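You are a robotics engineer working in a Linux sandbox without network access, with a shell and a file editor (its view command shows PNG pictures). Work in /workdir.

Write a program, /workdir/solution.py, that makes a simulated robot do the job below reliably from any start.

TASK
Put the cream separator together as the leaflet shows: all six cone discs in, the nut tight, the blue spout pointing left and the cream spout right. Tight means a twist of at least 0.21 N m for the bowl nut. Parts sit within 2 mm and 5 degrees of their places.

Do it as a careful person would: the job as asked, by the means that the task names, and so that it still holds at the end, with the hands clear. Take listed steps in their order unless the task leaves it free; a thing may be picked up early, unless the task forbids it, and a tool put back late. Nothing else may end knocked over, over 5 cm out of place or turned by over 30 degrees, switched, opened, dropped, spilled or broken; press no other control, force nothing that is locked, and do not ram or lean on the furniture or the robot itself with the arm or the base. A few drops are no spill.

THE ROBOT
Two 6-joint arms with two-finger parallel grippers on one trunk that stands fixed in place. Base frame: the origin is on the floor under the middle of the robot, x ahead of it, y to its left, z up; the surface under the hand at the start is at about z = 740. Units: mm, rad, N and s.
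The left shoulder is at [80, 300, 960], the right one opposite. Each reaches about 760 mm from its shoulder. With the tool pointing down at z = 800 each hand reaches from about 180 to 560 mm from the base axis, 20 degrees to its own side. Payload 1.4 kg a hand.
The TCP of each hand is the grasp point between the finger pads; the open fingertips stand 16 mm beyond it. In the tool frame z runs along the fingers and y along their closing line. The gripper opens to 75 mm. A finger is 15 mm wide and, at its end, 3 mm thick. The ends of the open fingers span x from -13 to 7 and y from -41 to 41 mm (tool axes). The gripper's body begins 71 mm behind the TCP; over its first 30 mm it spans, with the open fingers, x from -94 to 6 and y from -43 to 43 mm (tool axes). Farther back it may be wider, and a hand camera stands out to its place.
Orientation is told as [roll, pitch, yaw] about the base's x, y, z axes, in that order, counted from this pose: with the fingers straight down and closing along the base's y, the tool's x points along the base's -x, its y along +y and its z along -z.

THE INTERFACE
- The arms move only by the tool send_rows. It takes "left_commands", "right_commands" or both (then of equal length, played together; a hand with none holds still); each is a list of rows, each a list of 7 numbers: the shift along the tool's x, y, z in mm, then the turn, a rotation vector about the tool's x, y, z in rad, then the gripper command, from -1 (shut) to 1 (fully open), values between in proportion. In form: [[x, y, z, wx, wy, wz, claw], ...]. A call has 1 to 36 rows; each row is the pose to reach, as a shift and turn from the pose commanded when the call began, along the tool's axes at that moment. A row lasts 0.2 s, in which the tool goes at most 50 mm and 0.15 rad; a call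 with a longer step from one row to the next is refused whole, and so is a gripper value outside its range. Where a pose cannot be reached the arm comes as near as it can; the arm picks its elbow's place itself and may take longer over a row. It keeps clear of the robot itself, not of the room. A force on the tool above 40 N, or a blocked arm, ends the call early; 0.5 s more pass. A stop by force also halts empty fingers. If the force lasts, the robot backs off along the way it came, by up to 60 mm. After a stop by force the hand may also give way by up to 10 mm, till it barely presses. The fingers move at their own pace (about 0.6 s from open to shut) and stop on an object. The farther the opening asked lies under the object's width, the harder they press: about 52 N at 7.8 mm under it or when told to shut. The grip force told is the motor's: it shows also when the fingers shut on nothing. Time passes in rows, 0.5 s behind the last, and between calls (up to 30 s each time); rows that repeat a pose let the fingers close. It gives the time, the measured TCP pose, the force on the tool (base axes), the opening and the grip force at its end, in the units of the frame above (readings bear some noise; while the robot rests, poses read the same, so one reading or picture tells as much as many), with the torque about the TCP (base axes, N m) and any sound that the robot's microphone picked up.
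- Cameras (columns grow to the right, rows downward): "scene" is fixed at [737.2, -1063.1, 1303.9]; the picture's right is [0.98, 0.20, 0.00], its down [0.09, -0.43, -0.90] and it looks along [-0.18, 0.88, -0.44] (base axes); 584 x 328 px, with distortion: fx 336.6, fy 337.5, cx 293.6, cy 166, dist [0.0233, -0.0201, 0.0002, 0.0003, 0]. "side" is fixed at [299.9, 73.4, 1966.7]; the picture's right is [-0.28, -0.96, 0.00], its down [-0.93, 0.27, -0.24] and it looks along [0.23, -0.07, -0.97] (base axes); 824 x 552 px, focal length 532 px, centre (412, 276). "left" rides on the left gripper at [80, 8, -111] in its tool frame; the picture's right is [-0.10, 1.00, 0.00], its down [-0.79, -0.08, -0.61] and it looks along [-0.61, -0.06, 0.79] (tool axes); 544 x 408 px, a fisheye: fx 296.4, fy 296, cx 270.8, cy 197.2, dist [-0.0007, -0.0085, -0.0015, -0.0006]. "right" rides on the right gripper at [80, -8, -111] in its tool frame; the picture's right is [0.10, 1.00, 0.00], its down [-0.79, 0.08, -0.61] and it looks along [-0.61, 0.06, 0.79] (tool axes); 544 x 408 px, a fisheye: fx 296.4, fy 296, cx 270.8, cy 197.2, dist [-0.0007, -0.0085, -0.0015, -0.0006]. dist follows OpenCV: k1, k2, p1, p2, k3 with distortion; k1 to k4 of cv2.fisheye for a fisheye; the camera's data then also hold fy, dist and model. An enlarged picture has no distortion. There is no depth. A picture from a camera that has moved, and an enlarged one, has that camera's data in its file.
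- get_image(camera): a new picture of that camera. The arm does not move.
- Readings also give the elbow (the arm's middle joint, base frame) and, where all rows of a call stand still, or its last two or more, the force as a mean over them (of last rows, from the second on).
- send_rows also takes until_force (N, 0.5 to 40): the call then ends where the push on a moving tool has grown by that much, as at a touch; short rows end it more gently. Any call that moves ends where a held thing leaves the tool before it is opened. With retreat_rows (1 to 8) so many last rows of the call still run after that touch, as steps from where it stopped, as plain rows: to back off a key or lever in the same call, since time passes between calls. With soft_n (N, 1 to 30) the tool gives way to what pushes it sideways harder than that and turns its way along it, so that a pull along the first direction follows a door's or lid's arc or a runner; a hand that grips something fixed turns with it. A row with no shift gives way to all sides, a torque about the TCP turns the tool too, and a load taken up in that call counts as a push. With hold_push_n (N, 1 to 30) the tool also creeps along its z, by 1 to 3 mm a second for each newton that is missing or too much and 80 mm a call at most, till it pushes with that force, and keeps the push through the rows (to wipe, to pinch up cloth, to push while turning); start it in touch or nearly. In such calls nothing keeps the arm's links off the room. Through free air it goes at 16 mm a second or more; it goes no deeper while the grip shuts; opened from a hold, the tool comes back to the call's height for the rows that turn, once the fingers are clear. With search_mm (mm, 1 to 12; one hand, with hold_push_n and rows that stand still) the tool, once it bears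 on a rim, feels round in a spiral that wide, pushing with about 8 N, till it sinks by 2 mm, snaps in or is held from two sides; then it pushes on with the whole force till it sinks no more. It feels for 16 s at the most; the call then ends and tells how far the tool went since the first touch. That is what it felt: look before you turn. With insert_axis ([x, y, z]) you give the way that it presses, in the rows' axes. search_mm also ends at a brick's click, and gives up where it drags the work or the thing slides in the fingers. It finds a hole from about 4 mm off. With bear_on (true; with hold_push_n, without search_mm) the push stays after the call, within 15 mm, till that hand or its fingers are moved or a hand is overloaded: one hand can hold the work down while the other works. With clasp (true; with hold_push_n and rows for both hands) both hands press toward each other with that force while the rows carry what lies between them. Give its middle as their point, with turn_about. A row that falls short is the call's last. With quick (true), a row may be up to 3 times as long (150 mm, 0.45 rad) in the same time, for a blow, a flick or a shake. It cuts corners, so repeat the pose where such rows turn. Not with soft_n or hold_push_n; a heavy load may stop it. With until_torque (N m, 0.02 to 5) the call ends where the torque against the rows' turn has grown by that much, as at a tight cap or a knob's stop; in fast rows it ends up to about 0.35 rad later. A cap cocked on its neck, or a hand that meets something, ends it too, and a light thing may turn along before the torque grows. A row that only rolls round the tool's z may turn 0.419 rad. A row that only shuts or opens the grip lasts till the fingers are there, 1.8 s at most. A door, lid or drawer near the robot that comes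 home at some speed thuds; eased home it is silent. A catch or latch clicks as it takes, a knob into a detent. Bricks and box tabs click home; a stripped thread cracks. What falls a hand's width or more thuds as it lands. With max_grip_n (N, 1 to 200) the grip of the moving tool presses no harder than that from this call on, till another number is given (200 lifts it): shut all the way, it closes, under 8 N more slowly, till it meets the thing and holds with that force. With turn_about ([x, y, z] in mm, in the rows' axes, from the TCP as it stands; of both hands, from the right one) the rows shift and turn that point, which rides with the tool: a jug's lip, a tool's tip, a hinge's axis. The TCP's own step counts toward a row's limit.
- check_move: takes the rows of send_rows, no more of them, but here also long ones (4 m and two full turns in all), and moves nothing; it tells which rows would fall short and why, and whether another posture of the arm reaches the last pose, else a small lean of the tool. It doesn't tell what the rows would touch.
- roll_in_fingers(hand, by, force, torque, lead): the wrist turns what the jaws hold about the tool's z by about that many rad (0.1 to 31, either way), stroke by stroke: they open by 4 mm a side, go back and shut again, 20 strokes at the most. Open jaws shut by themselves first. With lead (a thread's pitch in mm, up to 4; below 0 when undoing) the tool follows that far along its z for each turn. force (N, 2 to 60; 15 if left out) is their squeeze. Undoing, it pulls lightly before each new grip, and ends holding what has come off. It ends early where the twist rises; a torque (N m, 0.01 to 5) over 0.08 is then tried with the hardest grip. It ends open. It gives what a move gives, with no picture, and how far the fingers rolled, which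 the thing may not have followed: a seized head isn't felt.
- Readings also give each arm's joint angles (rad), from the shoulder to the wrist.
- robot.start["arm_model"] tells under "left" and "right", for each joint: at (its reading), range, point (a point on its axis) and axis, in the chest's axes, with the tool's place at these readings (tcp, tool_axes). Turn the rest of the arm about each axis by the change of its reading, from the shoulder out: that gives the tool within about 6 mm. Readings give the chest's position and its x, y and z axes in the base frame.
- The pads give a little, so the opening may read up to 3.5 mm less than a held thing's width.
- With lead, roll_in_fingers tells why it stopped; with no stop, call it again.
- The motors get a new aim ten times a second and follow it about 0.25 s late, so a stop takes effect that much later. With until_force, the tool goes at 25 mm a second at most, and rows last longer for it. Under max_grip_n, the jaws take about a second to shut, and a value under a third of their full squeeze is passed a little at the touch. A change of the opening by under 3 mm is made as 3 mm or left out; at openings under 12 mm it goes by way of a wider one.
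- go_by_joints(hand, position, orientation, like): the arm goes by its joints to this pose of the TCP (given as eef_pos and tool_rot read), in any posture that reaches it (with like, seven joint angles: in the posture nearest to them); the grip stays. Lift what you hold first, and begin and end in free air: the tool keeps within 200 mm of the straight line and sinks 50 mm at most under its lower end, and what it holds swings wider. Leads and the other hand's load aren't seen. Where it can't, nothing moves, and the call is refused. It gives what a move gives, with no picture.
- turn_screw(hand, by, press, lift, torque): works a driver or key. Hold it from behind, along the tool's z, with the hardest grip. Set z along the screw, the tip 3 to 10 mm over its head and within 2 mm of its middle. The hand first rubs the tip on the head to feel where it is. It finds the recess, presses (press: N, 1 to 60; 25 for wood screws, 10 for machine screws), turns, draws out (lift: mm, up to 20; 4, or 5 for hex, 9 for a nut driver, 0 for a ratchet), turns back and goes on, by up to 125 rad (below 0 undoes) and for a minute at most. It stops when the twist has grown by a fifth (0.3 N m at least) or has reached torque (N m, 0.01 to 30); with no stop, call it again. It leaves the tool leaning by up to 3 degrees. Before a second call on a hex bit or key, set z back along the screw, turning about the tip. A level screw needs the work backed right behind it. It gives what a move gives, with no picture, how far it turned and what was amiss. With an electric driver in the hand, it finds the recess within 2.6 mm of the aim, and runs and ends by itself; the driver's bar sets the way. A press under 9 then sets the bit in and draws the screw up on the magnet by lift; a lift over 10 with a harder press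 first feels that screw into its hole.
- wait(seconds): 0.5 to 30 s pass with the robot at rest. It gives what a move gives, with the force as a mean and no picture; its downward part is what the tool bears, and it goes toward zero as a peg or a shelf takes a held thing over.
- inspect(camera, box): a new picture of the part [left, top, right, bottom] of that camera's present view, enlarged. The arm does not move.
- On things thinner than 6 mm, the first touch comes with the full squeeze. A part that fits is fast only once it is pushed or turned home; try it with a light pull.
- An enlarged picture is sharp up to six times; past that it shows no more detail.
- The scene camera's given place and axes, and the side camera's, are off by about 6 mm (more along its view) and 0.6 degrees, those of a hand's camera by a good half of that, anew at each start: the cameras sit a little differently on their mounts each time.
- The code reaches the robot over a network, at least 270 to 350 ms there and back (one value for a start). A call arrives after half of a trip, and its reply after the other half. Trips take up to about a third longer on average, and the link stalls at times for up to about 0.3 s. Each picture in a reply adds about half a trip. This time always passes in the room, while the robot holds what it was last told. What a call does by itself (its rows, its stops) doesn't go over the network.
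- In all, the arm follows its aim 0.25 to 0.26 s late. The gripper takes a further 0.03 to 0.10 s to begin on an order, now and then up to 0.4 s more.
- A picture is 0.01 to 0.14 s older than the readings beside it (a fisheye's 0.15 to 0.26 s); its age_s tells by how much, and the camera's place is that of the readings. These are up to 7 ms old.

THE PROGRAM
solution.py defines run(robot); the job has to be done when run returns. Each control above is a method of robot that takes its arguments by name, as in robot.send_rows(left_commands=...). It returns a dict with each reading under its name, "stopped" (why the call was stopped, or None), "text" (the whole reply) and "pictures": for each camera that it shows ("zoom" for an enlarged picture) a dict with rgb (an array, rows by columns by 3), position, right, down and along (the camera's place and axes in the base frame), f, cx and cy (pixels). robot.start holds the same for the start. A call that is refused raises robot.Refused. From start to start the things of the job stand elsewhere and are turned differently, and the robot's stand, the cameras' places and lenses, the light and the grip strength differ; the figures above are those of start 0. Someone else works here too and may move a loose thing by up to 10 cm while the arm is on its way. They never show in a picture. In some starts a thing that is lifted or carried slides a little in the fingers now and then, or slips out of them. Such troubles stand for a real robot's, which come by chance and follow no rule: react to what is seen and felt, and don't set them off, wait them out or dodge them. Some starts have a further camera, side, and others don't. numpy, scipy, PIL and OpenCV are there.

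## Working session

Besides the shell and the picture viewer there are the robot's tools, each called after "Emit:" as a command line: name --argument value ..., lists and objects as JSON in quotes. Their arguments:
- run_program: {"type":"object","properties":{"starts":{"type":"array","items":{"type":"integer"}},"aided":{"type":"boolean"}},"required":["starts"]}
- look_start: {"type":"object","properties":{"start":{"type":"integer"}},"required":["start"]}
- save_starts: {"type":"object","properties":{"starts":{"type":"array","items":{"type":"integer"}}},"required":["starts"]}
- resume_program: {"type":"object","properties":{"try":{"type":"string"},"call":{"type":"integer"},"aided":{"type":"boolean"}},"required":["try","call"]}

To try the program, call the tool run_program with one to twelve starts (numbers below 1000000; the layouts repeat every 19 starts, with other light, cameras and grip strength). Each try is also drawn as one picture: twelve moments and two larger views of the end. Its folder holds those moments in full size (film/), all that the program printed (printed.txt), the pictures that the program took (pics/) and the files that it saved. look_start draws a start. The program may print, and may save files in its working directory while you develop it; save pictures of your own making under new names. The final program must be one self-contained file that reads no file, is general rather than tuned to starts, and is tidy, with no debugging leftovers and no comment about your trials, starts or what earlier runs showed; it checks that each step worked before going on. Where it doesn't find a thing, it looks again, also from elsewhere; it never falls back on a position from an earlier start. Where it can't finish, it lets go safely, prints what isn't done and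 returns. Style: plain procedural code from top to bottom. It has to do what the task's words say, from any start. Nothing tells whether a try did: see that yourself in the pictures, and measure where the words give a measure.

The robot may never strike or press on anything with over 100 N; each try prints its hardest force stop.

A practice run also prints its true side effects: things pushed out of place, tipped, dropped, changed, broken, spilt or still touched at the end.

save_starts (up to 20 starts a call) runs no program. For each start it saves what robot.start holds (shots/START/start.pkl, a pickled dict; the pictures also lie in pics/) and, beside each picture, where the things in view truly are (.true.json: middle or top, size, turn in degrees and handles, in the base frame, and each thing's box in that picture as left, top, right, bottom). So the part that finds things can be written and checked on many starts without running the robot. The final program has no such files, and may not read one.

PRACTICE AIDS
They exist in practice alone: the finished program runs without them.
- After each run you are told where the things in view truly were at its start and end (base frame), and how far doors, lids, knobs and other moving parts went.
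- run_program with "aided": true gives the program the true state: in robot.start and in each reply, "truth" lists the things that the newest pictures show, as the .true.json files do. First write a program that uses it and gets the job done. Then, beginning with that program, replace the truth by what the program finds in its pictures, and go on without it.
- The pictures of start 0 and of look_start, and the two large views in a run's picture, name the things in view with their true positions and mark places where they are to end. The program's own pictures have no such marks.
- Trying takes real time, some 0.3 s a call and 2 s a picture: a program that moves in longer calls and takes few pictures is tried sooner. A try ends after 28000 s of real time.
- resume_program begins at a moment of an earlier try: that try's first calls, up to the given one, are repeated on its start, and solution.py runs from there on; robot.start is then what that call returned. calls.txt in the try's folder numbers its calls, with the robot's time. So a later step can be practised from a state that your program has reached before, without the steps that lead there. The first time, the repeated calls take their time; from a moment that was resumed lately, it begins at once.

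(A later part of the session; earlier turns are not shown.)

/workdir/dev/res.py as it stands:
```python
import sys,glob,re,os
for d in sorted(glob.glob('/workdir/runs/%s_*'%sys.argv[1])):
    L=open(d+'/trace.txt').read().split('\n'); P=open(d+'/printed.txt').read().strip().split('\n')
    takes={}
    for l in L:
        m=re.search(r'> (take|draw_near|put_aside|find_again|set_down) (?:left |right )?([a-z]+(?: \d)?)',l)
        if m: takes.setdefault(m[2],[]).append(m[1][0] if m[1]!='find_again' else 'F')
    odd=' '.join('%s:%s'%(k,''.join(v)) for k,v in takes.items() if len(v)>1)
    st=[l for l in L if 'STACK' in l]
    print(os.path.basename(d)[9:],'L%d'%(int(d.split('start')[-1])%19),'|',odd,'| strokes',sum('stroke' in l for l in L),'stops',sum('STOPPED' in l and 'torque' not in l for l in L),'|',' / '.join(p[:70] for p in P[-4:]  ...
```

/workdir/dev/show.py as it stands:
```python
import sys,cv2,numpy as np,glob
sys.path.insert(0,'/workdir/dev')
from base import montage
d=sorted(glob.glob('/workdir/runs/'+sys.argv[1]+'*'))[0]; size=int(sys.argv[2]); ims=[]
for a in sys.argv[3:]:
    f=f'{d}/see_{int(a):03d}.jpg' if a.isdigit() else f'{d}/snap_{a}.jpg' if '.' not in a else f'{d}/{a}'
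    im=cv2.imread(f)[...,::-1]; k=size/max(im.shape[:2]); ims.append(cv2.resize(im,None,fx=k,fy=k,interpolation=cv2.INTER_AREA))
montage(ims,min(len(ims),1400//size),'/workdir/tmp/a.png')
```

Emit:
run_program --starts '[61,68,70,71,72,83,77,85]' --aided true

```text
start 61: the program ran to its end; ended at 1679 s after 649 calls; force stops 0; side effects: none; picture: runs/044_start61/film.png
truly, at the start (base frame, mm): sealing ring middle [437.0, 328.0, 762.0], turned -97.0 degrees; cone disc middle [426.0, 241.0, 769.0], turned -97.0 degrees; cone disc middle [416.0, 154.0, 769.0], turned -97.0 degrees; cone disc middle [405.0, 66.0, 769.0], turned -97.0 degrees; cone disc middle [526.0, 318.0, 769.0], turned -97.0 degrees; cone disc middle [515.0, 230.0, 769.0], turned -97.0 degrees; cone disc middle [505.0, 143.0, 769.0], turned -97.0 degrees; necked disc middle [494.0, 56.0, 778.0], turned -97.0 degrees; bowl hood middle [491.0, -130.0, 773.0], turned -84.0 degrees; milk spout middle [659.0, 141.0, 770.0], turned -84.0 degrees; cream spout middle [426.0, -286.0, 761.0], turned -89.0 degrees; float chamber middle [696.0, -210.0, 768.0], turned -132.0 degrees; float middle [504.0, -440.0, 752.0], turned 87.0 degrees; milk can middle [799.0, -486.0, 783.0], turned 53.0 degrees; bowl nut middle [457.0, -43.0, 746.0], turned 161.0 degrees; peg board middle [465.0, 192.0, 760.0], turned -97.0 degrees
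truly, at the end (base frame, mm): sealing ring middle [595.0, -101.0, 850.0], turned -175.0 degrees; cone disc middle [595.0, -100.0, 871.0], turned -134.0 degrees; cone disc middle [595.0, -100.0, 867.0], turned -134.0 degrees; cone disc middle [595.0, -100.0, 863.0], turned -116.0 degrees; cone disc middle [595.0, -100.0, 883.0], turned -104.0 degrees; cone disc middle [595.0, -100.0, 879.0], turned -144.0 degrees; cone disc middle [595.0, -100.0, 875.0], turned -134.0 degrees; necked disc middle [595.0, -100.0, 896.0], turned -115.0 degrees; bowl hood middle [596.0, -100.0, 885.0], turned -73.0 degrees; milk spout middle [595.0, -64.0, 870.0], turned 89.0 degrees; cream spout middle [594.0, -138.0, 897.0], turned -91.0 degrees; float chamber middle [594.0, -101.0, 940.0], turned -137.0 degrees; float middle [595.0, -100.0, 950.0], turned 121.0 degrees; milk can middle [594.0, -101.0, 1003.0], turned 83.0 degrees; bowl nut middle [595.0, -100.0, 925.0], turned -121.0 degrees; peg board middle [465.0, 192.0, 760.0], turned -97.0 degrees
truly, parts that move: separator crank turns from 0 (shut) to 360 (open) degrees: -0 at the start, -0 to -0 on the way, -0 at the end
The chamber has left the fingers.
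The separator is put together.
calls 649 clock 1678.8 wall 06:11 06:33

start 68: the program ran to its end; ended at 1979 s after 823 calls; force stops 0; side effects: none; picture: runs/044_start68/film.png
truly, at the start (base frame, mm): sealing ring middle [428.0, 343.0, 762.0], turned -95.0 degrees; cone disc middle [421.0, 255.0, 769.0], turned -95.0 degrees; cone disc middle [413.0, 168.0, 769.0], turned -95.0 degrees; cone disc middle [406.0, 80.0, 769.0], turned -95.0 degrees; cone disc middle [518.0, 335.0, 769.0], turned -95.0 degrees; cone disc middle [510.0, 248.0, 769.0], turned -95.0 degrees; cone disc middle [503.0, 160.0, 769.0], turned -95.0 degrees; necked disc middle [496.0, 72.0, 778.0], turned -95.0 degrees; bowl hood middle [751.0, -44.0, 773.0], turned -176.0 degrees; milk spout middle [644.0, 142.0, 770.0], turned 95.0 degrees; cream spout middle [437.0, -280.0, 761.0], turned -89.0 degrees; float chamber middle [706.0, -243.0, 768.0], turned -47.0 degrees; float middle [486.0, -553.0, 752.0], turned -176.0 degrees; milk can middle [678.0, -501.0, 783.0], turned 140.0 degrees; bowl nut middle [425.0, -55.0, 746.0], turned -134.0 degrees; peg board middle [462.0, 208.0, 760.0], turned -95.0 degrees
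truly, at the end (base frame, mm): sealing ring middle [594.0, -100.0, 850.0], turned -170.0 degrees; cone disc middle [595.0, -100.0, 871.0], turned -136.0 degrees; cone disc middle [595.0, -100.0, 867.0], turned -136.0 degrees; cone disc middle [596.0, -100.0, 863.0], turned -125.0 degrees; cone disc middle [595.0, -100.0, 883.0], turned -102.0 degrees; cone disc middle [595.0, -100.0, 879.0], turned -138.0 degrees; cone disc middle [595.0, -100.0, 875.0], turned -144.0 degrees; necked disc middle [595.0, -100.0, 896.0], turned -114.0 degrees; bowl hood middle [595.0, -100.0, 885.0], turned 179.0 degrees; milk spout middle [595.0, -64.0, 870.0], turned 91.0 degrees; cream spout middle [596.0, -138.0, 897.0], turned -90.0 degrees; float chamber middle [596.0, -101.0, 940.0], turned -47.0 degrees; float middle [597.0, -100.0, 950.0], turned -125.0 degrees; milk can middle [596.0, -100.0, 1003.0], turned 176.0 degrees; bowl nut middle [595.0, -100.0, 925.0], turned -57.0 degrees; peg board middle [462.0, 208.0, 760.0], turned -95.0 degrees
truly, parts that move: separator crank turns from 0 (shut) to 360 (open) degrees: -0 at the start, -0 to -0 on the way, -0 at the end
The separator is put together.
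calls 823 clock 1979.2 wall 06:12 06:39

start 70: the program ran to its end; ended at 2260 s after 903 calls; force stops 0; side effects: none; picture: runs/044_start70/film.png
truly, at the start (base frame, mm): sealing ring middle [448.0, 458.0, 762.0], turned -87.0 degrees; cone disc middle [453.0, 370.0, 769.0], turned -87.0 degrees; cone disc middle [458.0, 282.0, 769.0], turned -87.0 degrees; cone disc middle [463.0, 194.0, 769.0], turned -87.0 degrees; cone disc middle [538.0, 463.0, 769.0], turned -87.0 degrees; cone disc middle [543.0, 375.0, 769.0], turned -87.0 degrees; cone disc middle [548.0, 287.0, 769.0], turned -87.0 degrees; necked disc middle [553.0, 199.0, 778.0], turned -87.0 degrees; bowl hood middle [524.0, 94.0, 773.0], turned 72.0 degrees; milk spout middle [691.0, 263.0, 770.0], turned 89.0 degrees; cream spout middle [485.0, -105.0, 761.0], turned -175.0 degrees; float chamber middle [679.0, -119.0, 768.0], turned -9.0 degrees; float middle [517.0, -268.0, 752.0], turned 162.0 degrees; milk can middle [751.0, -413.0, 783.0], turned 18.0 degrees; bowl nut middle [574.0, -1.0, 746.0], turned -18.0 degrees; peg board middle [500.0, 328.0, 760.0], turned -87.0 degrees
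truly, at the end (base frame, mm): sealing ring middle [645.0, 49.0, 850.0], turned -156.0 degrees; cone disc middle [645.0, 50.0, 863.0], turned -127.0 degrees; cone disc middle [645.0, 50.0, 875.0], turned -90.0 degrees; cone disc middle [645.0, 50.0, 878.0], turned -131.0 degrees; cone disc middle [644.0, 50.0, 882.0], turned -102.0 degrees; bowl hood middle [645.0, 50.0, 885.0], turned 68.0 degrees; milk spout middle [644.0, 89.0, 870.0], turned 90.0 degrees; cream spout middle [645.0, 15.0, 897.0], turned -89.0 degrees; float chamber middle [644.0, 53.0, 940.0], turned 2.0 degrees; float middle [646.0, 52.0, 950.0], turned -170.0 degrees; milk can middle [644.0, 53.0, 1003.0], turned 70.0 degrees; bowl nut middle [645.0, 50.0, 925.0], turned 63.0 degrees; peg board middle [500.0, 328.0, 760.0], turned -87.0 degrees
truly, parts that move: separator crank turns from 0 (shut) to 360 (open) degrees: -0 at the start, -0 to -0 on the way, -0 at the end
The separator is put together.
calls 903 clock 2260.1 wall 06:11 06:40

start 71: the program ran to its end; ended at 1859 s after 739 calls; force stops 0; side effects: none; picture: runs/044_start71/film.png
truly, at the start (base frame, mm): sealing ring middle [399.0, 332.0, 762.0], turned -88.0 degrees; cone disc middle [403.0, 244.0, 769.0], turned -88.0 degrees; cone disc middle [406.0, 156.0, 769.0], turned -88.0 degrees; cone disc middle [409.0, 68.0, 769.0], turned -88.0 degrees; cone disc middle [489.0, 335.0, 769.0], turned -88.0 degrees; cone disc middle [493.0, 247.0, 769.0], turned -88.0 degrees; cone disc middle [496.0, 159.0, 769.0], turned -88.0 degrees; necked disc middle [499.0, 71.0, 778.0], turned -88.0 degrees; bowl hood middle [490.0, -63.0, 773.0], turned -156.0 degrees; milk spout middle [640.0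, 56.0, 770.0], turned -89.0 degrees; cream spout middle [461.0, -297.0, 761.0], turned -95.0 degrees; float chamber middle [653.0, -261.0, 768.0], turned 20.0 degrees; float middle [366.0, -479.0, 752.0], turned -73.0 degrees; milk can middle [586.0, -554.0, 783.0], turned 12.0 degrees; bowl nut middle [483.0, -146.0, 746.0], turned -9.0 degrees; peg board middle [449.0, 202.0, 760.0], turned -88.0 degrees
truly, at the end (base frame, mm): sealing ring middle [595.0, -100.0, 850.0], turned -82.0 degrees; cone disc middle [595.0, -100.0, 867.0], turned -121.0 degrees; cone disc middle [595.0, -100.0, 863.0], turned -132.0 degrees; cone disc middle [595.0, -100.0, 871.0], turned -116.0 degrees; cone disc middle [595.0, -100.0, 875.0], turned -113.0 degrees; cone disc middle [595.0, -100.0, 883.0], turned -119.0 degrees; cone disc middle [596.0, -100.0, 879.0], turned -134.0 degrees; necked disc middle [595.0, -100.0, 896.0], turned -103.0 degrees; bowl hood middle [596.0, -100.0, 885.0], turned -142.0 degrees; milk spout middle [594.0, -62.0, 870.0], turned 90.0 degrees; cream spout middle [594.0, -136.0, 897.0], turned -90.0 degrees; float chamber middle [595.0, -100.0, 940.0], turned 22.0 degrees; float middle [594.0, -100.0, 950.0], turned -33.0 degrees; milk can middle [595.0, -100.0, 1003.0], turned 67.0 degrees; bowl nut middle [595.0, -100.0, 925.0], turned 111.0 degrees; peg board middle [449.0, 202.0, 760.0], turned -88.0 degrees
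truly, parts that move: separator crank turns from 0 (shut) to 360 (open) degrees: -0 at the start, -0 to -0 on the way, -0 at the end
Not done: milk spout
calls 739 clock 1858.8 wall 06:12 06:35

start 72: the program ran to its end; ended at 2177 s after 836 calls; force stops 0; side effects: none; picture: runs/044_start72/film.png
truly, at the start (base frame, mm): sealing ring middle [471.0, 361.0, 762.0], turned -93.0 degrees; cone disc middle [466.0, 273.0, 769.0], turned -93.0 degrees; cone disc middle [462.0, 186.0, 769.0], turned -93.0 degrees; cone disc middle [458.0, 98.0, 769.0], turned -93.0 degrees; cone disc middle [561.0, 357.0, 769.0], turned -93.0 degrees; cone disc middle [556.0, 269.0, 769.0], turned -93.0 degrees; cone disc middle [552.0, 181.0, 769.0], turned -93.0 degrees; necked disc middle [548.0, 93.0, 778.0], turned -93.0 degrees; bowl hood middle [467.0, -4.0, 773.0], turned -101.0 degrees; milk spout middle [704.0, 206.0, 770.0], turned -108.0 degrees; cream spout middle [500.0, -237.0, 761.0], turned -90.0 degrees; float chamber middle [706.0, -194.0, 768.0], turned 79.0 degrees; float middle [478.0, -410.0, 752.0], turned -14.0 degrees; milk can middle [744.0, -400.0, 783.0], turned 98.0 degrees; bowl nut middle [529.0, -99.0, 746.0], turned -150.0 degrees; peg board middle [509.0, 227.0, 760.0], turned -93.0 degrees
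truly, at the end (base frame, mm): sealing ring middle [645.0, -50.0, 850.0], turned -165.0 degrees; cone disc middle [646.0, -50.0, 867.0], turned -145.0 degrees; cone disc middle [645.0, -50.0, 863.0], turned -126.0 degrees; cone disc middle [645.0, -50.0, 871.0], turned -112.0 degrees; cone disc middle [645.0, -50.0, 882.0], turned -110.0 degrees; cone disc middle [645.0, -50.0, 878.0], turned -135.0 degrees; cone disc middle [645.0, -50.0, 875.0], turned -97.0 degrees; necked disc middle [645.0, -50.0, 895.0], turned -79.0 degrees; bowl hood middle [644.0, -50.0, 885.0], turned -117.0 degrees; milk spout middle [646.0, -13.0, 870.0], turned 89.0 degrees; cream spout middle [646.0, -87.0, 897.0], turned -89.0 degrees; float chamber middle [645.0, -49.0, 940.0], turned 69.0 degrees; float middle [644.0, -50.0, 950.0], turned 20.0 degrees; milk can middle [646.0, -49.0, 1003.0], turned 135.0 degrees; peg board middle [510.0, 239.0, 760.0], turned -92.0 degrees
truly, parts that move: separator crank turns from 0 (shut) to 360 (open) degrees: -0 at the start, -0 to -0 on the way, -0 at the end
The separator is put together.
calls 836 clock 2177.1 wall 06:11 06:40

start 83: the program ran to its end; ended at 2560 s after 1065 calls; force stops 0; side effects: none; picture: runs/044_start83/film.png
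truly, at the start (base frame, mm): sealing ring middle [450.0, 340.0, 762.0], turned -92.0 degrees; cone disc middle [448.0, 252.0, 769.0], turned -92.0 degrees; cone disc middle [445.0, 164.0, 769.0], turned -92.0 degrees; cone disc middle [442.0, 76.0, 769.0], turned -92.0 degrees; cone disc middle [540.0, 337.0, 769.0], turned -92.0 degrees; cone disc middle [538.0, 249.0, 769.0], turned -92.0 degrees; cone disc middle [535.0, 161.0, 769.0], turned -92.0 degrees; necked disc middle [532.0, 73.0, 778.0], turned -92.0 degrees; bowl hood middle [491.0, -71.0, 773.0], turned 93.0 degrees; milk spout middle [719.0, 139.0, 770.0], turned -21.0 degrees; cream spout middle [490.0, -244.0, 761.0], turned -77.0 degrees; float chamber middle [713.0, -163.0, 768.0], turned 143.0 degrees; float middle [457.0, -412.0, 752.0], turned -147.0 degrees; milk can middle [730.0, -448.0, 783.0], turned 102.0 degrees; bowl nut middle [421.0, -34.0, 746.0], turned -98.0 degrees; peg board middle [491.0, 206.0, 760.0], turned -92.0 degrees
truly, at the end (base frame, mm): sealing ring middle [646.0, -51.0, 850.0], turned -164.0 degrees; cone disc middle [644.0, -50.0, 871.0], turned -125.0 degrees; cone disc middle [645.0, -50.0, 867.0], turned -125.0 degrees; cone disc middle [645.0, -50.0, 863.0], turned -103.0 degrees; cone disc middle [645.0, -50.0, 878.0], turned -104.0 degrees; cone disc middle [645.0, -50.0, 882.0], turned -109.0 degrees; cone disc middle [645.0, -50.0, 875.0], turned -89.0 degrees; necked disc middle [645.0, -50.0, 895.0], turned -87.0 degrees; bowl hood middle [645.0, -49.0, 885.0], turned 84.0 degrees; milk spout middle [646.0, -12.0, 870.0], turned 91.0 degrees; cream spout middle [621.0, -76.0, 897.0], turned -134.0 degrees; float chamber middle [647.0, -50.0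, 940.0], turned 115.0 degrees; float middle [645.0, -50.0, 950.0], turned -106.0 degrees; milk can middle [647.0, -49.0, 1003.0], turned 138.0 degrees; bowl nut middle [645.0, -50.0, 925.0], turned -28.0 degrees; peg board middle [491.0, 207.0, 760.0], turned -92.0 degrees
truly, parts that move: separator crank turns from 0 (shut) to 360 (open) degrees: -0 at the start, -0 to -0 on the way, -0 at the end
Not done: float
calls 1065 clock 2559.9 wall 06:12 06:47

start 77: the program ran to its end; ended at 1795 s after 717 calls; force stops 1, the hardest at 40 N; side effects: none; picture: runs/044_start77/film.png
truly, at the start (base frame, mm): sealing ring middle [478.0, 301.0, 762.0], turned -96.0 degrees; cone disc middle [469.0, 213.0, 769.0], turned -96.0 degrees; cone disc middle [461.0, 125.0, 769.0], turned -96.0 degrees; cone disc middle [452.0, 38.0, 769.0], turned -96.0 degrees; cone disc middle [568.0, 292.0, 769.0], turned -96.0 degrees; cone disc middle [559.0, 204.0, 769.0], turned -96.0 degrees; cone disc middle [550.0, 117.0, 769.0], turned -96.0 degrees; necked disc middle [541.0, 29.0, 778.0], turned -96.0 degrees; bowl hood middle [502.0, -100.0, 773.0], turned -138.0 degrees; milk spout middle [705.0, 67.0, 770.0], turned 84.0 degrees; cream spout middle [554.0, -289.0, 761.0], turned -96.0 degrees; float chamber middle [805.0, -247.0, 768.0], turned 73.0 degrees; float middle [515.0, -559.0, 752.0], turned 7.0 degrees; milk can middle [701.0, -527.0, 783.0], turned 81.0 degrees; bowl nut middle [409.0, -176.0, 746.0], turned -9.0 degrees; peg board middle [510.0, 165.0, 760.0], turned -96.0 degrees
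truly, at the end (base frame, mm): sealing ring middle [645.0, -150.0, 850.0], turned -111.0 degrees; cone disc middle [645.0, -150.0, 871.0], turned -134.0 degrees; cone disc middle [645.0, -150.0, 867.0], turned -145.0 degrees; cone disc middle [645.0, -150.0, 863.0], turned -123.0 degrees; cone disc middle [645.0, -150.0, 882.0], turned -125.0 degrees; cone disc middle [645.0, -150.0, 878.0], turned -123.0 degrees; cone disc middle [645.0, -150.0, 875.0], turned -143.0 degrees; necked disc middle [645.0, -150.0, 895.0], turned -115.0 degrees; bowl hood middle [646.0, -150.0, 885.0], turned -147.0 degrees; milk spout middle [647.0, -112.0, 870.0], turned 88.0 degrees; cream spout middle [645.0, -187.0, 897.0], turned -91.0 degrees; float chamber middle [646.0, -150.0, 940.0], turned 66.0 degrees; float middle [645.0, -150.0, 950.0], turned 42.0 degrees; milk can middle [646.0, -150.0, 1003.0], turned 126.0 degrees; bowl nut middle [645.0, -150.0, 925.0], turned 67.0 degrees; peg board middle [510.0, 165.0, 760.0], turned -96.0 degrees
truly, parts that move: separator crank turns from 0 (shut) to 360 (open) degrees: -0 at the start, -0 to -0 on the way, -0 at the end
The separator is put together.
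calls 717 clock 1794.6 wall 06:12 06:35

start 85: the program ran to its end; ended at 1822 s after 729 calls; force stops 0; side effects: none; picture: runs/044_start85/film.png
truly, at the start (base frame, mm): sealing ring middle [404.0, 325.0, 762.0], turned -92.0 degrees; cone disc middle [402.0, 238.0, 769.0], turned -92.0 degrees; cone disc middle [399.0, 150.0, 769.0], turned -92.0 degrees; cone disc middle [397.0, 62.0, 769.0], turned -92.0 degrees; cone disc middle [494.0, 323.0, 769.0], turned -92.0 degrees; cone disc middle [492.0, 235.0, 769.0], turned -92.0 degrees; cone disc middle [489.0, 147.0, 769.0], turned -92.0 degrees; necked disc middle [487.0, 59.0, 778.0], turned -92.0 degrees; bowl hood middle [598.0, 24.0, 773.0], turned -72.0 degrees; milk spout middle [646.0, 247.0, 770.0], turned 72.0 degrees; cream spout middle [481.0, -276.0, 761.0], turned 14.0 degrees; float chamber middle [772.0, -156.0, 768.0], turned -9.0 degrees; float middle [420.0, -548.0, 752.0], turned -175.0 degrees; milk can middle [616.0, -484.0, 783.0], turned -86.0 degrees; bowl nut middle [450.0, -63.0, 746.0], turned -160.0 degrees; peg board middle [445.0, 192.0, 760.0], turned -92.0 degrees
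truly, at the end (base frame, mm): sealing ring middle [594.0, -100.0, 850.0], turned -162.0 degrees; cone disc middle [595.0, -100.0, 871.0], turned -130.0 degrees; cone disc middle [595.0, -100.0, 867.0], turned -130.0 degrees; cone disc middle [595.0, -100.0, 863.0], turned -120.0 degrees; cone disc middle [595.0, -100.0, 883.0], turned -107.0 degrees; cone disc middle [595.0, -100.0, 879.0], turned -115.0 degrees; cone disc middle [595.0, -100.0, 875.0], turned -140.0 degrees; necked disc middle [595.0, -100.0, 896.0], turned -111.0 degrees; bowl hood middle [596.0, -100.0, 885.0], turned -53.0 degrees; milk spout middle [597.0, -63.0, 870.0], turned 87.0 degrees; cream spout middle [594.0, -137.0, 897.0], turned -91.0 degrees; float chamber middle [594.0, -100.0, 940.0], turned -3.0 degrees; float middle [595.0, -101.0, 950.0], turned -125.0 degrees; milk can middle [595.0, -100.0, 1003.0], turned -48.0 degrees; bowl nut middle [595.0, -100.0, 925.0], turned -93.0 degrees; peg board middle [446.0, 192.0, 760.0], turned -92.0 degrees
truly, parts that move: separator crank turns from 0 (shut) to 360 (open) degrees: -0 at the start, -0 to -0 on the way, -0 at the end
The chamber has left the fingers.
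The separator is put together.
calls 729 clock 1821.5 wall 06:11 06:36
```

```bash
cd /workdir && python dev/res.py 044 | cut -c1-200; grep -h "FINAL\|PEAK" runs/044*/trace.txt | sed 's/  */ /g;s/ spout//g' | paste - - | cut -c1-160; python dev/up.py 044_start83 milk cream chamber float can 2>/dev/null | head -30; cat dev/up.py | head -5
```

```text
61 L4 | can:dt milk:tst chamber:tFt | strokes 21 stops 1 | The chamber has left the fingers. / The separator is put together. / calls 649 clock 1678.8 wall 06:11 06:33 |  [-0.8 -1. ] [-1. -0.5] [-0.7 
68 L11 | hood:dt milk:tstt cream:tt | strokes 21 stops 0 | The separator is put together. / calls 823 clock 1979.2 wall 06:12 06:39 |  [-1.1 -1. ] [-1. -0.3] [-0.8 -0.4] [ 0.1 -0. ] [-0.5 -0.1]
70 L13 | nut:tst float:tsttsttsttsttst | strokes 21 stops 0 | The separator is put together. / calls 903 clock 2260.1 wall 06:11 06:40 |  [1.5 0.9] [1.4 0.5] [-0.1 1.5] [-0.7 1.8] [-0.1 1.3]
71 L14 | milk:tst cream:tt chamber:ttt float:ttFt | strokes 21 stops 0 | Not done: milk spout / calls 739 clock 1858.8 wall 06:12 06:35 |  [-1.7 1.6] [-0.7 1.2] [-1.1 0. ] [-0.6 0.5] [-0.7 -0.1]
72 L15 | necked:tFt milk:tstpstst cream:ttt can:tt | strokes 21 stops 0 | The separator is put together. / calls 836 clock 2177.1 wall 06:11 06:40 |  [-0.1 -0.8] [0.2 0.7] [-0.8 0.6] [-0.9 1. ] [-0.7 
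77 L1 | ring:tst disc 5:tst disc 6:tst chamber:tdt float:tt | strokes 22 stops 1 | The separator is put together. / calls 717 clock 1794.6 wall 06:12 06:35 |  [0.2 1.1] [0.7 0.8] [-0.4 1. ] [-0.8 1.3]
83 L7 | milk:tst cream:tttt chamber:tt can:ttt | strokes 21 stops 0 | Not done: float / calls 1065 clock 2559.9 wall 06:12 06:47 |  [-0.9 0.7] [-1.2 0.6] [ 0.8 -0. ] [-2.6 1. ] [0.4 0.2]
85 L9 | chamber:tFtst cream:ttt | strokes 20 stops 1 | The chamber has left the fingers. / The separator is put together. / calls 729 clock 1821.5 wall 06:11 06:36 |  [ 0.4 -0.2] [ 0.4 -0.2] [-0.1 0. 
[649] PEAK 255	[649] FINAL milk [-0.8 -1. ] cream [-1. -0.5] chamber [-0.7 -0.7] float [ 0.8 -0.4] can [-0.4 -0.7]
[823] PEAK 279	[823] FINAL milk [-1.1 -1. ] cream [-1. -0.3] chamber [-0.8 -0.4] float [ 0.1 -0. ] can [-0.5 -0.1]
[903] PEAK 273	[903] FINAL milk [1.5 0.9] cream [1.4 0.5] chamber [-0.1 1.5] float [-0.7 1.8] can [-0.1 1.3]
[739] PEAK 268	[739] FINAL milk [-1.7 1.6] cream [-0.7 1.2] chamber [-1.1 0. ] float [-0.6 0.5] can [-0.7 -0.1]
[836] PEAK 259	[836] FINAL milk [-0.1 -0.8] cream [0.2 0.7] chamber [-0.8 0.6] float [-0.9 1. ] can [-0.7 1.3]
[717] PEAK 265	[717] FINAL milk [0.2 1.1] cream [0.7 0.8] chamber [-0.4 1. ] float [-0.8 1.3] can [-0.6 1. ]
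[1065] PEAK 277	[1065] FINAL milk [-0.9 0.7] cream [-1.2 0.6] chamber [ 0.8 -0. ] float [-2.6 1. ] can [0.4 0.2]
[729] PEAK 279	[729] FINAL milk [ 0.4 -0.2] cream [ 0.4 -0.2] chamber [-0.1 0. ] float [0.4 0. ] can [0.1 0.4]
start83
   milk x1 go[0.2 -0.4 101.5] ax[0.1 0.] -> 0.29 [0.4 0.4 100.7] 90.0 T  [645.4 -49. ] z840 t0 y89.0
   cream x12 NOT go[1.1 -1.9 149.1] ax[0.1 0.1] -> inf [1.4 -2.4 140.9] -86.5 T  [646.7 -51. ] z874 t4 y-88.0
   cream x3 go[-0.9 -0.6 138.4] ax[0. 0.1] -> 0.91 [-0.4 -0.9 136.5] -85.4 T  [644. -50.] z876 t0 y-109.0
   cream x2 go[-1. 0.5 137.9] ax[0.1 -0.] -> 2.63 [-0.3 0. 136.5] -76.9 T  [644.6 -49.5] z876 t0 y-115.0
   cream x1 go[0.3 0.3 137.8] ax[-0. -0.1] -> 0.82 [0.3 0.2 136.6] -85.9 T  [643.7 -48.4] z876 t0 y-134.0
   chamber x5 go[-0.6 1.1 174.9] ax[-0.1 0.1] -> 1.21 [-1.5 1.9 172.4]  T [644. -48.] z912 t0
   chamber x2 go[-1.3 0.9 174.3] ax[0. -0.] -> 0.65 [-1. 0.8 172.9]  T [644. -48.] z912 t0
   float x2 go[-0.7 0.7 200.7] ax[-2.7 -1.5] -> 0.82 [-1.6 -0.2 198.6]  T [643. -49.] z938 t0
   can x1 go[-0.4 0.7 222.4] ax[0.1 0.2] -> 1.15 [-1.3 1.9 220.5]  T [644. -47.] z960 t0
   can x1 go[-0.1 1.7 221.5] ax[-0.1 0.1] -> 1.08 [0. 2.2 220.6]  T [646. -48.] z960 t0
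   can x1 go[0.7 0.9 222.] ax[0.3 -0.1] -> 0.25 [0.4 0.2 220.6]  T [647. -49.] z960 t0
import sys,glob,re,os
for d in sorted(glob.glob('/workdir/runs/%s*'%sys.argv[1])):
    L=open(d+'/trace.txt').read().split('\n'); n=0; print(os.path.basename(d)[4:]); last=''
    for i,l in enumerate(L):
        if '> set_on' in l: n=0; nest=False
```

```bash
cd /workdir && sed -n '/CHECKPOINT milk/,$p' runs/044_start83/trace.txt | grep "TRUTH\|PLAN\|> \|TUBE\|route\|SITS\|STOPP\|SOUND" | grep -v "> make_ready\|PIN" | sed 's/necked disc[^|]*| //;s/hood [^|]*| //;s/| nut.*//;s/  */ /g;s/ spout//g' | cut -c1-190 | head -90
```

```text
[462] > fit milk
[462] > find_tube milk
[468] TUBE {'cream': np.True_, 'milk': np.True_}
[468] PLAN milk left tilt 50 head -20 cost 7.8 spot <[460. -60. 740.] y30> slack 21
[468] > take left milk <[-2. 60. 39.] y180>
[479] > set_down left milk <[460. -60. 740.] y30>
[484] PLAN milk right tilt 50 head -20 cost 2.0 spot None slack 88
[484] < make_ready {hand=right grip=<[44. 40. 39.] y130> cost=2.0 spot=None}
[484] > take right milk <[44. 40. 39.] y130>
[498] > set_on right milk
[519] SITS milk 0.29 [ 0.4 0.4 100.7] lean 0.1 yaw 90.0
[519] TRUTH milk [645.4 -49. ] z840 t0 y89.0 
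[519] > fit cream
[519] PLAN cream right tilt 55 head 43 cost 1.3 spot None slack 274
[519] < make_ready {hand=right grip=<[-51. -32. 38.] y-60> cost=1.3 spot=None}
[519] > take right cream <[-51. -32. 38.] y-60>
[530] > set_on right cream
[672] SITS cream inf [ 1.4 -2.4 140.9] lean 4.3 yaw -86.5
[672] TRUTH milk [644.4 -51. ] z840 t0 y89.0 | cream [646.7 -51. ] z874 t4 y-88.0 
[672] PLAN cream right tilt 58 head 33 cost 0.9 spot None slack 56
[672] < make_ready {hand=right grip=<[-51. -32. 38.] y-60> cost=0.9 spot=None}
[672] > take right cream <[-51. -32. 38.] y-60>
[681] > set_on right cream
[725] SITS cream 0.91 [ -0.4 -0.9 136.5] lean 0.1 yaw -85.4
[725] TRUTH milk [644. -51.] z840 t0 y90.0 | cream [644. -50.] z876 t0 y-109.0 
[725] PLAN cream right tilt 58 head 35 cost 0.9 spot None slack 59
[725] < make_ready {hand=right grip=<[-51. -32. 38.] y-60> cost=0.9 spot=None}
[725] > take right cream <[-51. -32. 38.] y-60>
[733] > set_on right cream
[769] SITS cream 2.63 [ -0.3 0. 136.5] lean 0.1 yaw -76.9
[769] TRUTH milk [645. -50.] z840 t0 y90.0 | cream [644.6 -49.5] z876 t0 y-115.0 
[769] PLAN cream right tilt 58 head 43 cost 1.0 spot None slack 63
[769] < make_ready {hand=right grip=<[-51. -32. 38.] y-60> cost=1.0 spot=None}
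[769] > take right cream <[-51. -32. 38.] y-60>
[780] > set_on right cream
[799] SITS cream 0.82 [ 0.3 0.2 136.6] lean 0.1 yaw -85.9
[799] TRUTH milk [644. -49.] z840 t0 y90.0 | cream [643.7 -48.4] z876 t0 y-134.0 
[799] > fit chamber
[799] PLAN chamber right tilt 59 head 30 cost 1.6 spot None slack 19
[799] < make_ready {hand=right grip=<[ 14. -32. 55.] y-150> cost=1.6 spot=None}
[799] > take right chamber <[ 14. -32. 55.] y-150>
[812] > set_on right chamber
[878] SITS chamber 1.21 [ -1.5 1.9 172.4] lean 0.1 yaw -26.3
[878] TRUTH milk [644. -49.] z840 t0 y90.0 | cream [643.7 -48.4] z876 t0 y-134.0 | chamber [644. -48.] z912 t0 
[878] PLAN chamber right tilt 66 head 34 cost 0.6 spot None slack 69
[878] < make_ready {hand=right grip=<[-31. 15. 54.] y-120> cost=0.6 spot=None}
[878] > take right chamber <[-31. 15. 54.] y-120>
[890] > set_on right chamber
[921] SITS chamber 0.65 [ -1. 0.8 172.9] lean 0.1 yaw -26.3
[921] TRUTH milk [644. -49.] z840 t0 y90.0 | cream [643.2 -48.8] z876 t0 y-135.0 | chamber [644. -48.] z912 t0 
[921] > fit float
[921] PLAN float right tilt 47 head -10 cost 9.0 spot None slack 263
[921] < make_ready {hand=right grip=<[-5. 1. 29.] y170> cost=9.0 spot=None}
[921] > take right float <[-5. 1. 29.] y170>
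[932] > set_on right float
[969] SITS float 0.82 [ -1.6 -0.2 198.6] lean 0.1 yaw 41.4
[969] TRUTH milk [644. -49.] z840 t0 y90.0 | cream [644.2 -48.8] z876 t0 y-135.0 | chamber [644. -49.] z912 t0 | float [643. -49.] z938 t0 
[969] PLAN float NONE
[969] > fit can
[969] PLAN can right tilt 69 head -3 cost 0.8 spot None slack 56
[969] < make_ready {hand=right grip=<[ 3. 84. 78.] y-162> cost=0.8 spot=None}
[969] > take right can <[ 3. 84. 78.] y-162>
[983] > set_on right can
[1004] SITS can 1.15 [ -1.3 1.9 220.5] lean 0.1 yaw 41.2
[1004] TRUTH milk [645. -48.] z840 t0 y90.0 | cream [644.2 -47.8] z876 t0 y-135.0 | chamber [644. -48.] z912 t0 | float [643. -48.] z938 t0 | can [644. -47.] z960 t0 
[1004] PLAN can right tilt 74 head 13 cost 0.6 spot None slack 70
[1004] < make_ready {hand=right grip=<[-35. -77. 76.] y127> cost=0.6 spot=None}
[1004] > take right can <[-35. -77. 76.] y127>
[1012] > set_on right can
[1033] SITS can 1.08 [ 0. 2.2 220.6] lean 0.2 yaw 33.8
[1033] TRUTH milk [645.6 -49. ] z840 t0 y91.0 | cream [645.7 -48.4] z876 t0 y-134.0 | chamber [646. -48.] z912 t0 | float [644. -49.] z938 t0 | can [646. -48.] z960 t0 
[1033] PLAN can right tilt 74 head 6 cost 0.6 spot None slack 76
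[1033] < make_ready {hand=right grip=<[-35. -77. 76.] y127> cost=0.6 spot=None}
[1033] > take right can <[-35. -77. 76.] y127>
[1044] > set_on right can
[1064] SITS can 0.25 [ 0.4 0.2 220.6] lean 0.1 yaw 33.9
[1064] TRUTH milk [646.6 -49. ] z840 t0 y91.0 | cream [646.7 -49.4] z876 t0 y-134.0 | chamber [647. -50.] z912 t0 | float [645. -50.] z938 t0 | can [647. -49.] z960 t0 
```

```bash
cd /workdir && awk -F'[][]' '$2>=519 && $2<=560 || $2>=660 && $2<=725' runs/044_start83/trace.txt | grep "cream\|gripped" | grep -v "TRUTH\|PLAN" | sed 's/  */ /g;s/ spout//g;s/ OK at//;s/ inno.*//' | cut -c1-120
```

```text
[519] CHECKPOINT cream clock 1347
[519] > fit cream
[519] > make_ready cream
[519] > take right cream <[-51. -32. 38.] y-60>
[521] see#307 r w cream fit 0.80 [ 484.4 -207.3 738.9] axis [-0.4 -0.3] yaw -76.3
[523] see#308 r z cream fit 0.76 [ 483.8 -207.4 738.8] axis [ 0. -0.2] yaw -75.9
[528] gripped r tcp [ 441.7 -166. 776.5] open 4.4 F [ 0.6 0. -0.1] M [-2. 7. -3.]
[530] see#309 r z cream fit 0.77 [ 486.1 -205.8 780.1] axis [-0.3 -0.2] yaw -77.0
[530] > set_on right cream
[533] see#310 r w cream fit 0.84 [641.2 -44.1 951.3] axis [-1.2 -0.7] yaw -91.3
[534] see#314 l z cream fit 0.62 [641.3 -49.5 951.2] axis [-1.1 -0.5] yaw -91.0
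[534] see#315 l z cream fit 0.62 NO at [641.4 -49.7 951.2] axis [-1.1 -0.5] yaw -90.9
[539] see#316 r w cream fit 0.88 [645.9 -43.8 944.2] axis [-0.3 -0.4] yaw -92.7
[540] see#320 l z cream fit 0.61 [644.6 -45.7 944.6] axis [-0.2 -0.2] yaw -92.7
[540] see#321 l z cream fit 0.62 NO at [644.6 -45.7 944.6] axis [-0.2 -0.2] yaw -89.8
[542] see#322 r w cream fit 0.86 [646.4 -46.2 942.5] axis [-0.5 -0.2] yaw -102.3
[543] see#326 l z cream fit 0.60 [645.9 -49.7 942.5] axis [-0.2 0.1] yaw -102.3
[543] see#327 l z cream fit 0.60 NO at [646. -49.9 942.5] axis [-0.2 0.2] yaw -103.3
[544] lined cream [ 0.6 -0.2 204.2] axis [ 0.2 -0. ] yaw -90.2
[546] see#328 r z cream fit 0.85 [646.2 -44.7 893. ] axis [-0. -0.2] yaw -85.3
[547] see#332 l z cream fit 0.63 [645.5 -47.1 893.1] axis [-0. -0.2] yaw -85.1
[547] see#333 l z cream fit 0.62 NO at [645.6 -47.3 893. ] axis [-0. -0.2] yaw -86.4
[549] see#334 r z cream fit 0.89 [645. -44.9 892.9] axis [-0.2 -0.4] yaw -85.5
[550] see#338 l z cream fit 0.63 [644.6 -48.2 892.9] axis [-0.2 -0.1] yaw -85.0
[550] see#339 l z cream fit 0.63 NO at [644.7 -48.5 892.9] axis [-0.2 -0.1] yaw -86.6
[553] see#340 r w cream fit 0.92 [645. -44.3 894.7] axis [-0.2 -0.1] yaw -89.3
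[554] see#344 l z cream fit 0.61 [644.1 -46.4 895. ] axis [-0.2 -0.1] yaw -89.4
[554] see#345 l z cream fit 0.59 NO at [644.2 -46.7 894.9] axis [-0.2 -0.1] yaw -97.5
[554] lined cream [ -0.2 0.7 154.9] axis [0. 0.1] yaw -89.4
[557] see#346 r w cream fit 0.91 [643.8 -44.8 880.2] axis [ 0.1 -0. ] yaw -89.2
[558] see#350 l z cream fit 0.63 [642.1 -45.9 882. ] axis [-0.2 -0. ] yaw -89.4
[558] see#351 l z cream fit 0.61 NO at [642. -45.8 882. ] axis [-0.2 -0.1] yaw -99.8
[660] see#476 l z cream fit 0.62 [644.5 -46.2 892.1] axis [-0.3 -0.3] yaw -89.6
[660] see#477 l z cream fit 0.63 NO at [644.9 -47. 891.9] axis [-0.2 -0.2] yaw -87.7
[662] lined cream [ 0.6 0.1 154.8] axis [-0.3 -0. ] yaw -90.1
[665] see#478 r w cream fit 0.88 [647.2 -47.8 882.9] axis [-0.3 -0.4] yaw -90.3
[666] see#482 l z cream fit 0.62 [645.3 -48.1 883.7] axis [-0.3 -0.1] yaw -89.9
[666] see#483 l z cream fit 0.62 NO at [645.2 -48. 883.6] axis [-0.2 -0.1] yaw -88.1
[667] LETGO cream [ 1.1 -1.9 149.1] axis [0.1 0.1] yaw -89.9
[671] see#484 r z cream fit 0.75 [645.5 -48.1 880. ] axis [-4.1 1.6] yaw -86.6
[672] see#488 l z cream fit 0.72 [644.5 -47.4 881.4] axis [-4.1 1.6] yaw -86.5
[672] SITS cream inf [ 1.4 -2.4 140.9] lean 4.3 yaw -86.5
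[672] > make_ready cream
[672] > take right cream <[-51. -32. 38.] y-60>
[674] see#489 r w cream fit 0.65 [645.5 -46.4 880.7] axis [-3.7 1.9] yaw -74.8
[676] see#490 r z cream fit 0.73 [646.7 -47.4 880.4] axis [-3.9 1.7] yaw -75.0
[679] gripped r tcp [604. -4.8 919.6] open 3.8 F [2.2 0.5 2.2] M [ 6. -16. -12.]
[681] see#491 r z cream fit 0.81 [651.7 -45.5 941.4] axis [-3.6 -0.1] yaw -69.2
[681] > set_on right cream
[683] see#492 r w cream fit 0.84 [643.2 -45.6 945.7] axis [-1. -0.5] yaw -89.1
[684] see#496 l z cream fit 0.65 [643.1 -48.5 945.9] axis [-0.7 -0.3] yaw -89.4
[684] see#497 l z cream fit 0.65 NO at [643.2 -48.5 946. ] axis [-0.7 -0.3] yaw -91.5
[685] lined cream [ -1.9 -1.9 204.7] axis [-0.2 0. ] yaw -90.2
[687] see#498 r w cream fit 0.83 [643.3 -43.8 894.6] axis [-0.3 -0.5] yaw -90.0
[688] see#502 l z cream fit 0.61 [643.6 -46.9 894.1] axis [-0.1 -0.4] yaw -89.0
[688] see#503 l z cream fit 0.61 NO at [643.7 -46.9 894.2] axis [-0.2 -0.3] yaw -89.4
[691] lined cream [ -1. -1.5 154. ] axis [-0. -0.1] yaw -90.1
[694] see#504 r w cream fit 0.76 [642.9 -46.8 882.9] axis [-0.3 -0.1] yaw -89.6
[695] see#508 l z cream fit 0.59 [641. -45.7 883.2] axis [-0.1 -0.1] yaw -90.2
[695] see#509 l z cream fit 0.59 NO at [641.3 -46.2 883.2] axis [-0.1 0.1] yaw -87.6
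[698] see#510 r w cream fit 0.86 [643.8 -47.1 895.4] axis [-0.1 0. ] yaw -89.4
[699] see#514 l z cream fit 0.60 [642.8 -47.8 895. ] axis [ 0. -0.] yaw -90.3
[699] see#515 l z cream fit 0.61 NO at [642.8 -47.8 895. ] axis [0. 0.] yaw -96.9
[701] lined cream [ -1.1 -1.6 154.3] axis [-0.1 0.1] yaw -90.1
[704] see#516 r w cream fit 0.79 [644.9 -47. 880.2] axis [-0.4 -0.4] yaw -89.3
[705] see#520 l z cream fit 0.61 [643.7 -46. 880.8] axis [-0.4 -0.4] yaw -89.4
[705] see#521 l z cream fit 0.62 NO at [643.6 -45.9 880.9] axis [-0.4 -0.3] yaw -88.7
[708] see#522 r w cream fit 0.88 [643.7 -48. 891.6] axis [-0.3 0. ] yaw -89.6
[709] see#526 l z cream fit 0.61 [644. -50.5 891.3] axis [-0.2 0.2] yaw -88.8
[709] see#527 l z cream fit 0.61 NO at [644. -50.6 891.3] axis [-0.2 0.2] yaw -88.5
[712] lined cream [ -0.6 -1.4 155.2] axis [-0.1 -0. ] yaw -90.0
[715] see#528 r w cream fit 0.86 [643.2 -46.9 877.4] axis [ 0.3 -0. ] yaw -89.5
[716] see#532 l z cream fit 0.63 [642.1 -46.9 877.7] axis [ 0.2 -0. ] yaw -89.8
[716] see#533 l z cream fit 0.63 NO at [642.3 -47.3 877.7] axis [0.1 0.1] yaw -91.2
[720] nested cream [ -0.9 -0.6 138.4] axis [0. 0.1] yaw -90.1
[720] LETGO cream [ -0.9 -0.6 138.4] axis [0. 0.1] yaw -90.1
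[724] see#534 r z cream fit 0.72 [643.4 -47.2 877.1] axis [-0.2 -0.1] yaw -85.4
[725] see#538 l z cream fit 0.78 [642.1 -45. 877.5] axis [-0.3 -0.2] yaw -85.4
[725] PIN cream [-0.7 -0.6 0.7] [-0.1 0. ] > [-0.4 -0.9]
[725] SITS cream 0.91 [ -0.4 -0.9 136.5] lean 0.1 yaw -85.4
[725] > make_ready cream
[725] > take right cream <[-51. -32. 38.] y-60>
```

```bash
cd /workdir && python dev/show.py 044_start83 340 309 310 322 328 346 350 484 489 490 491 534 538
```

```text
(no output)
```

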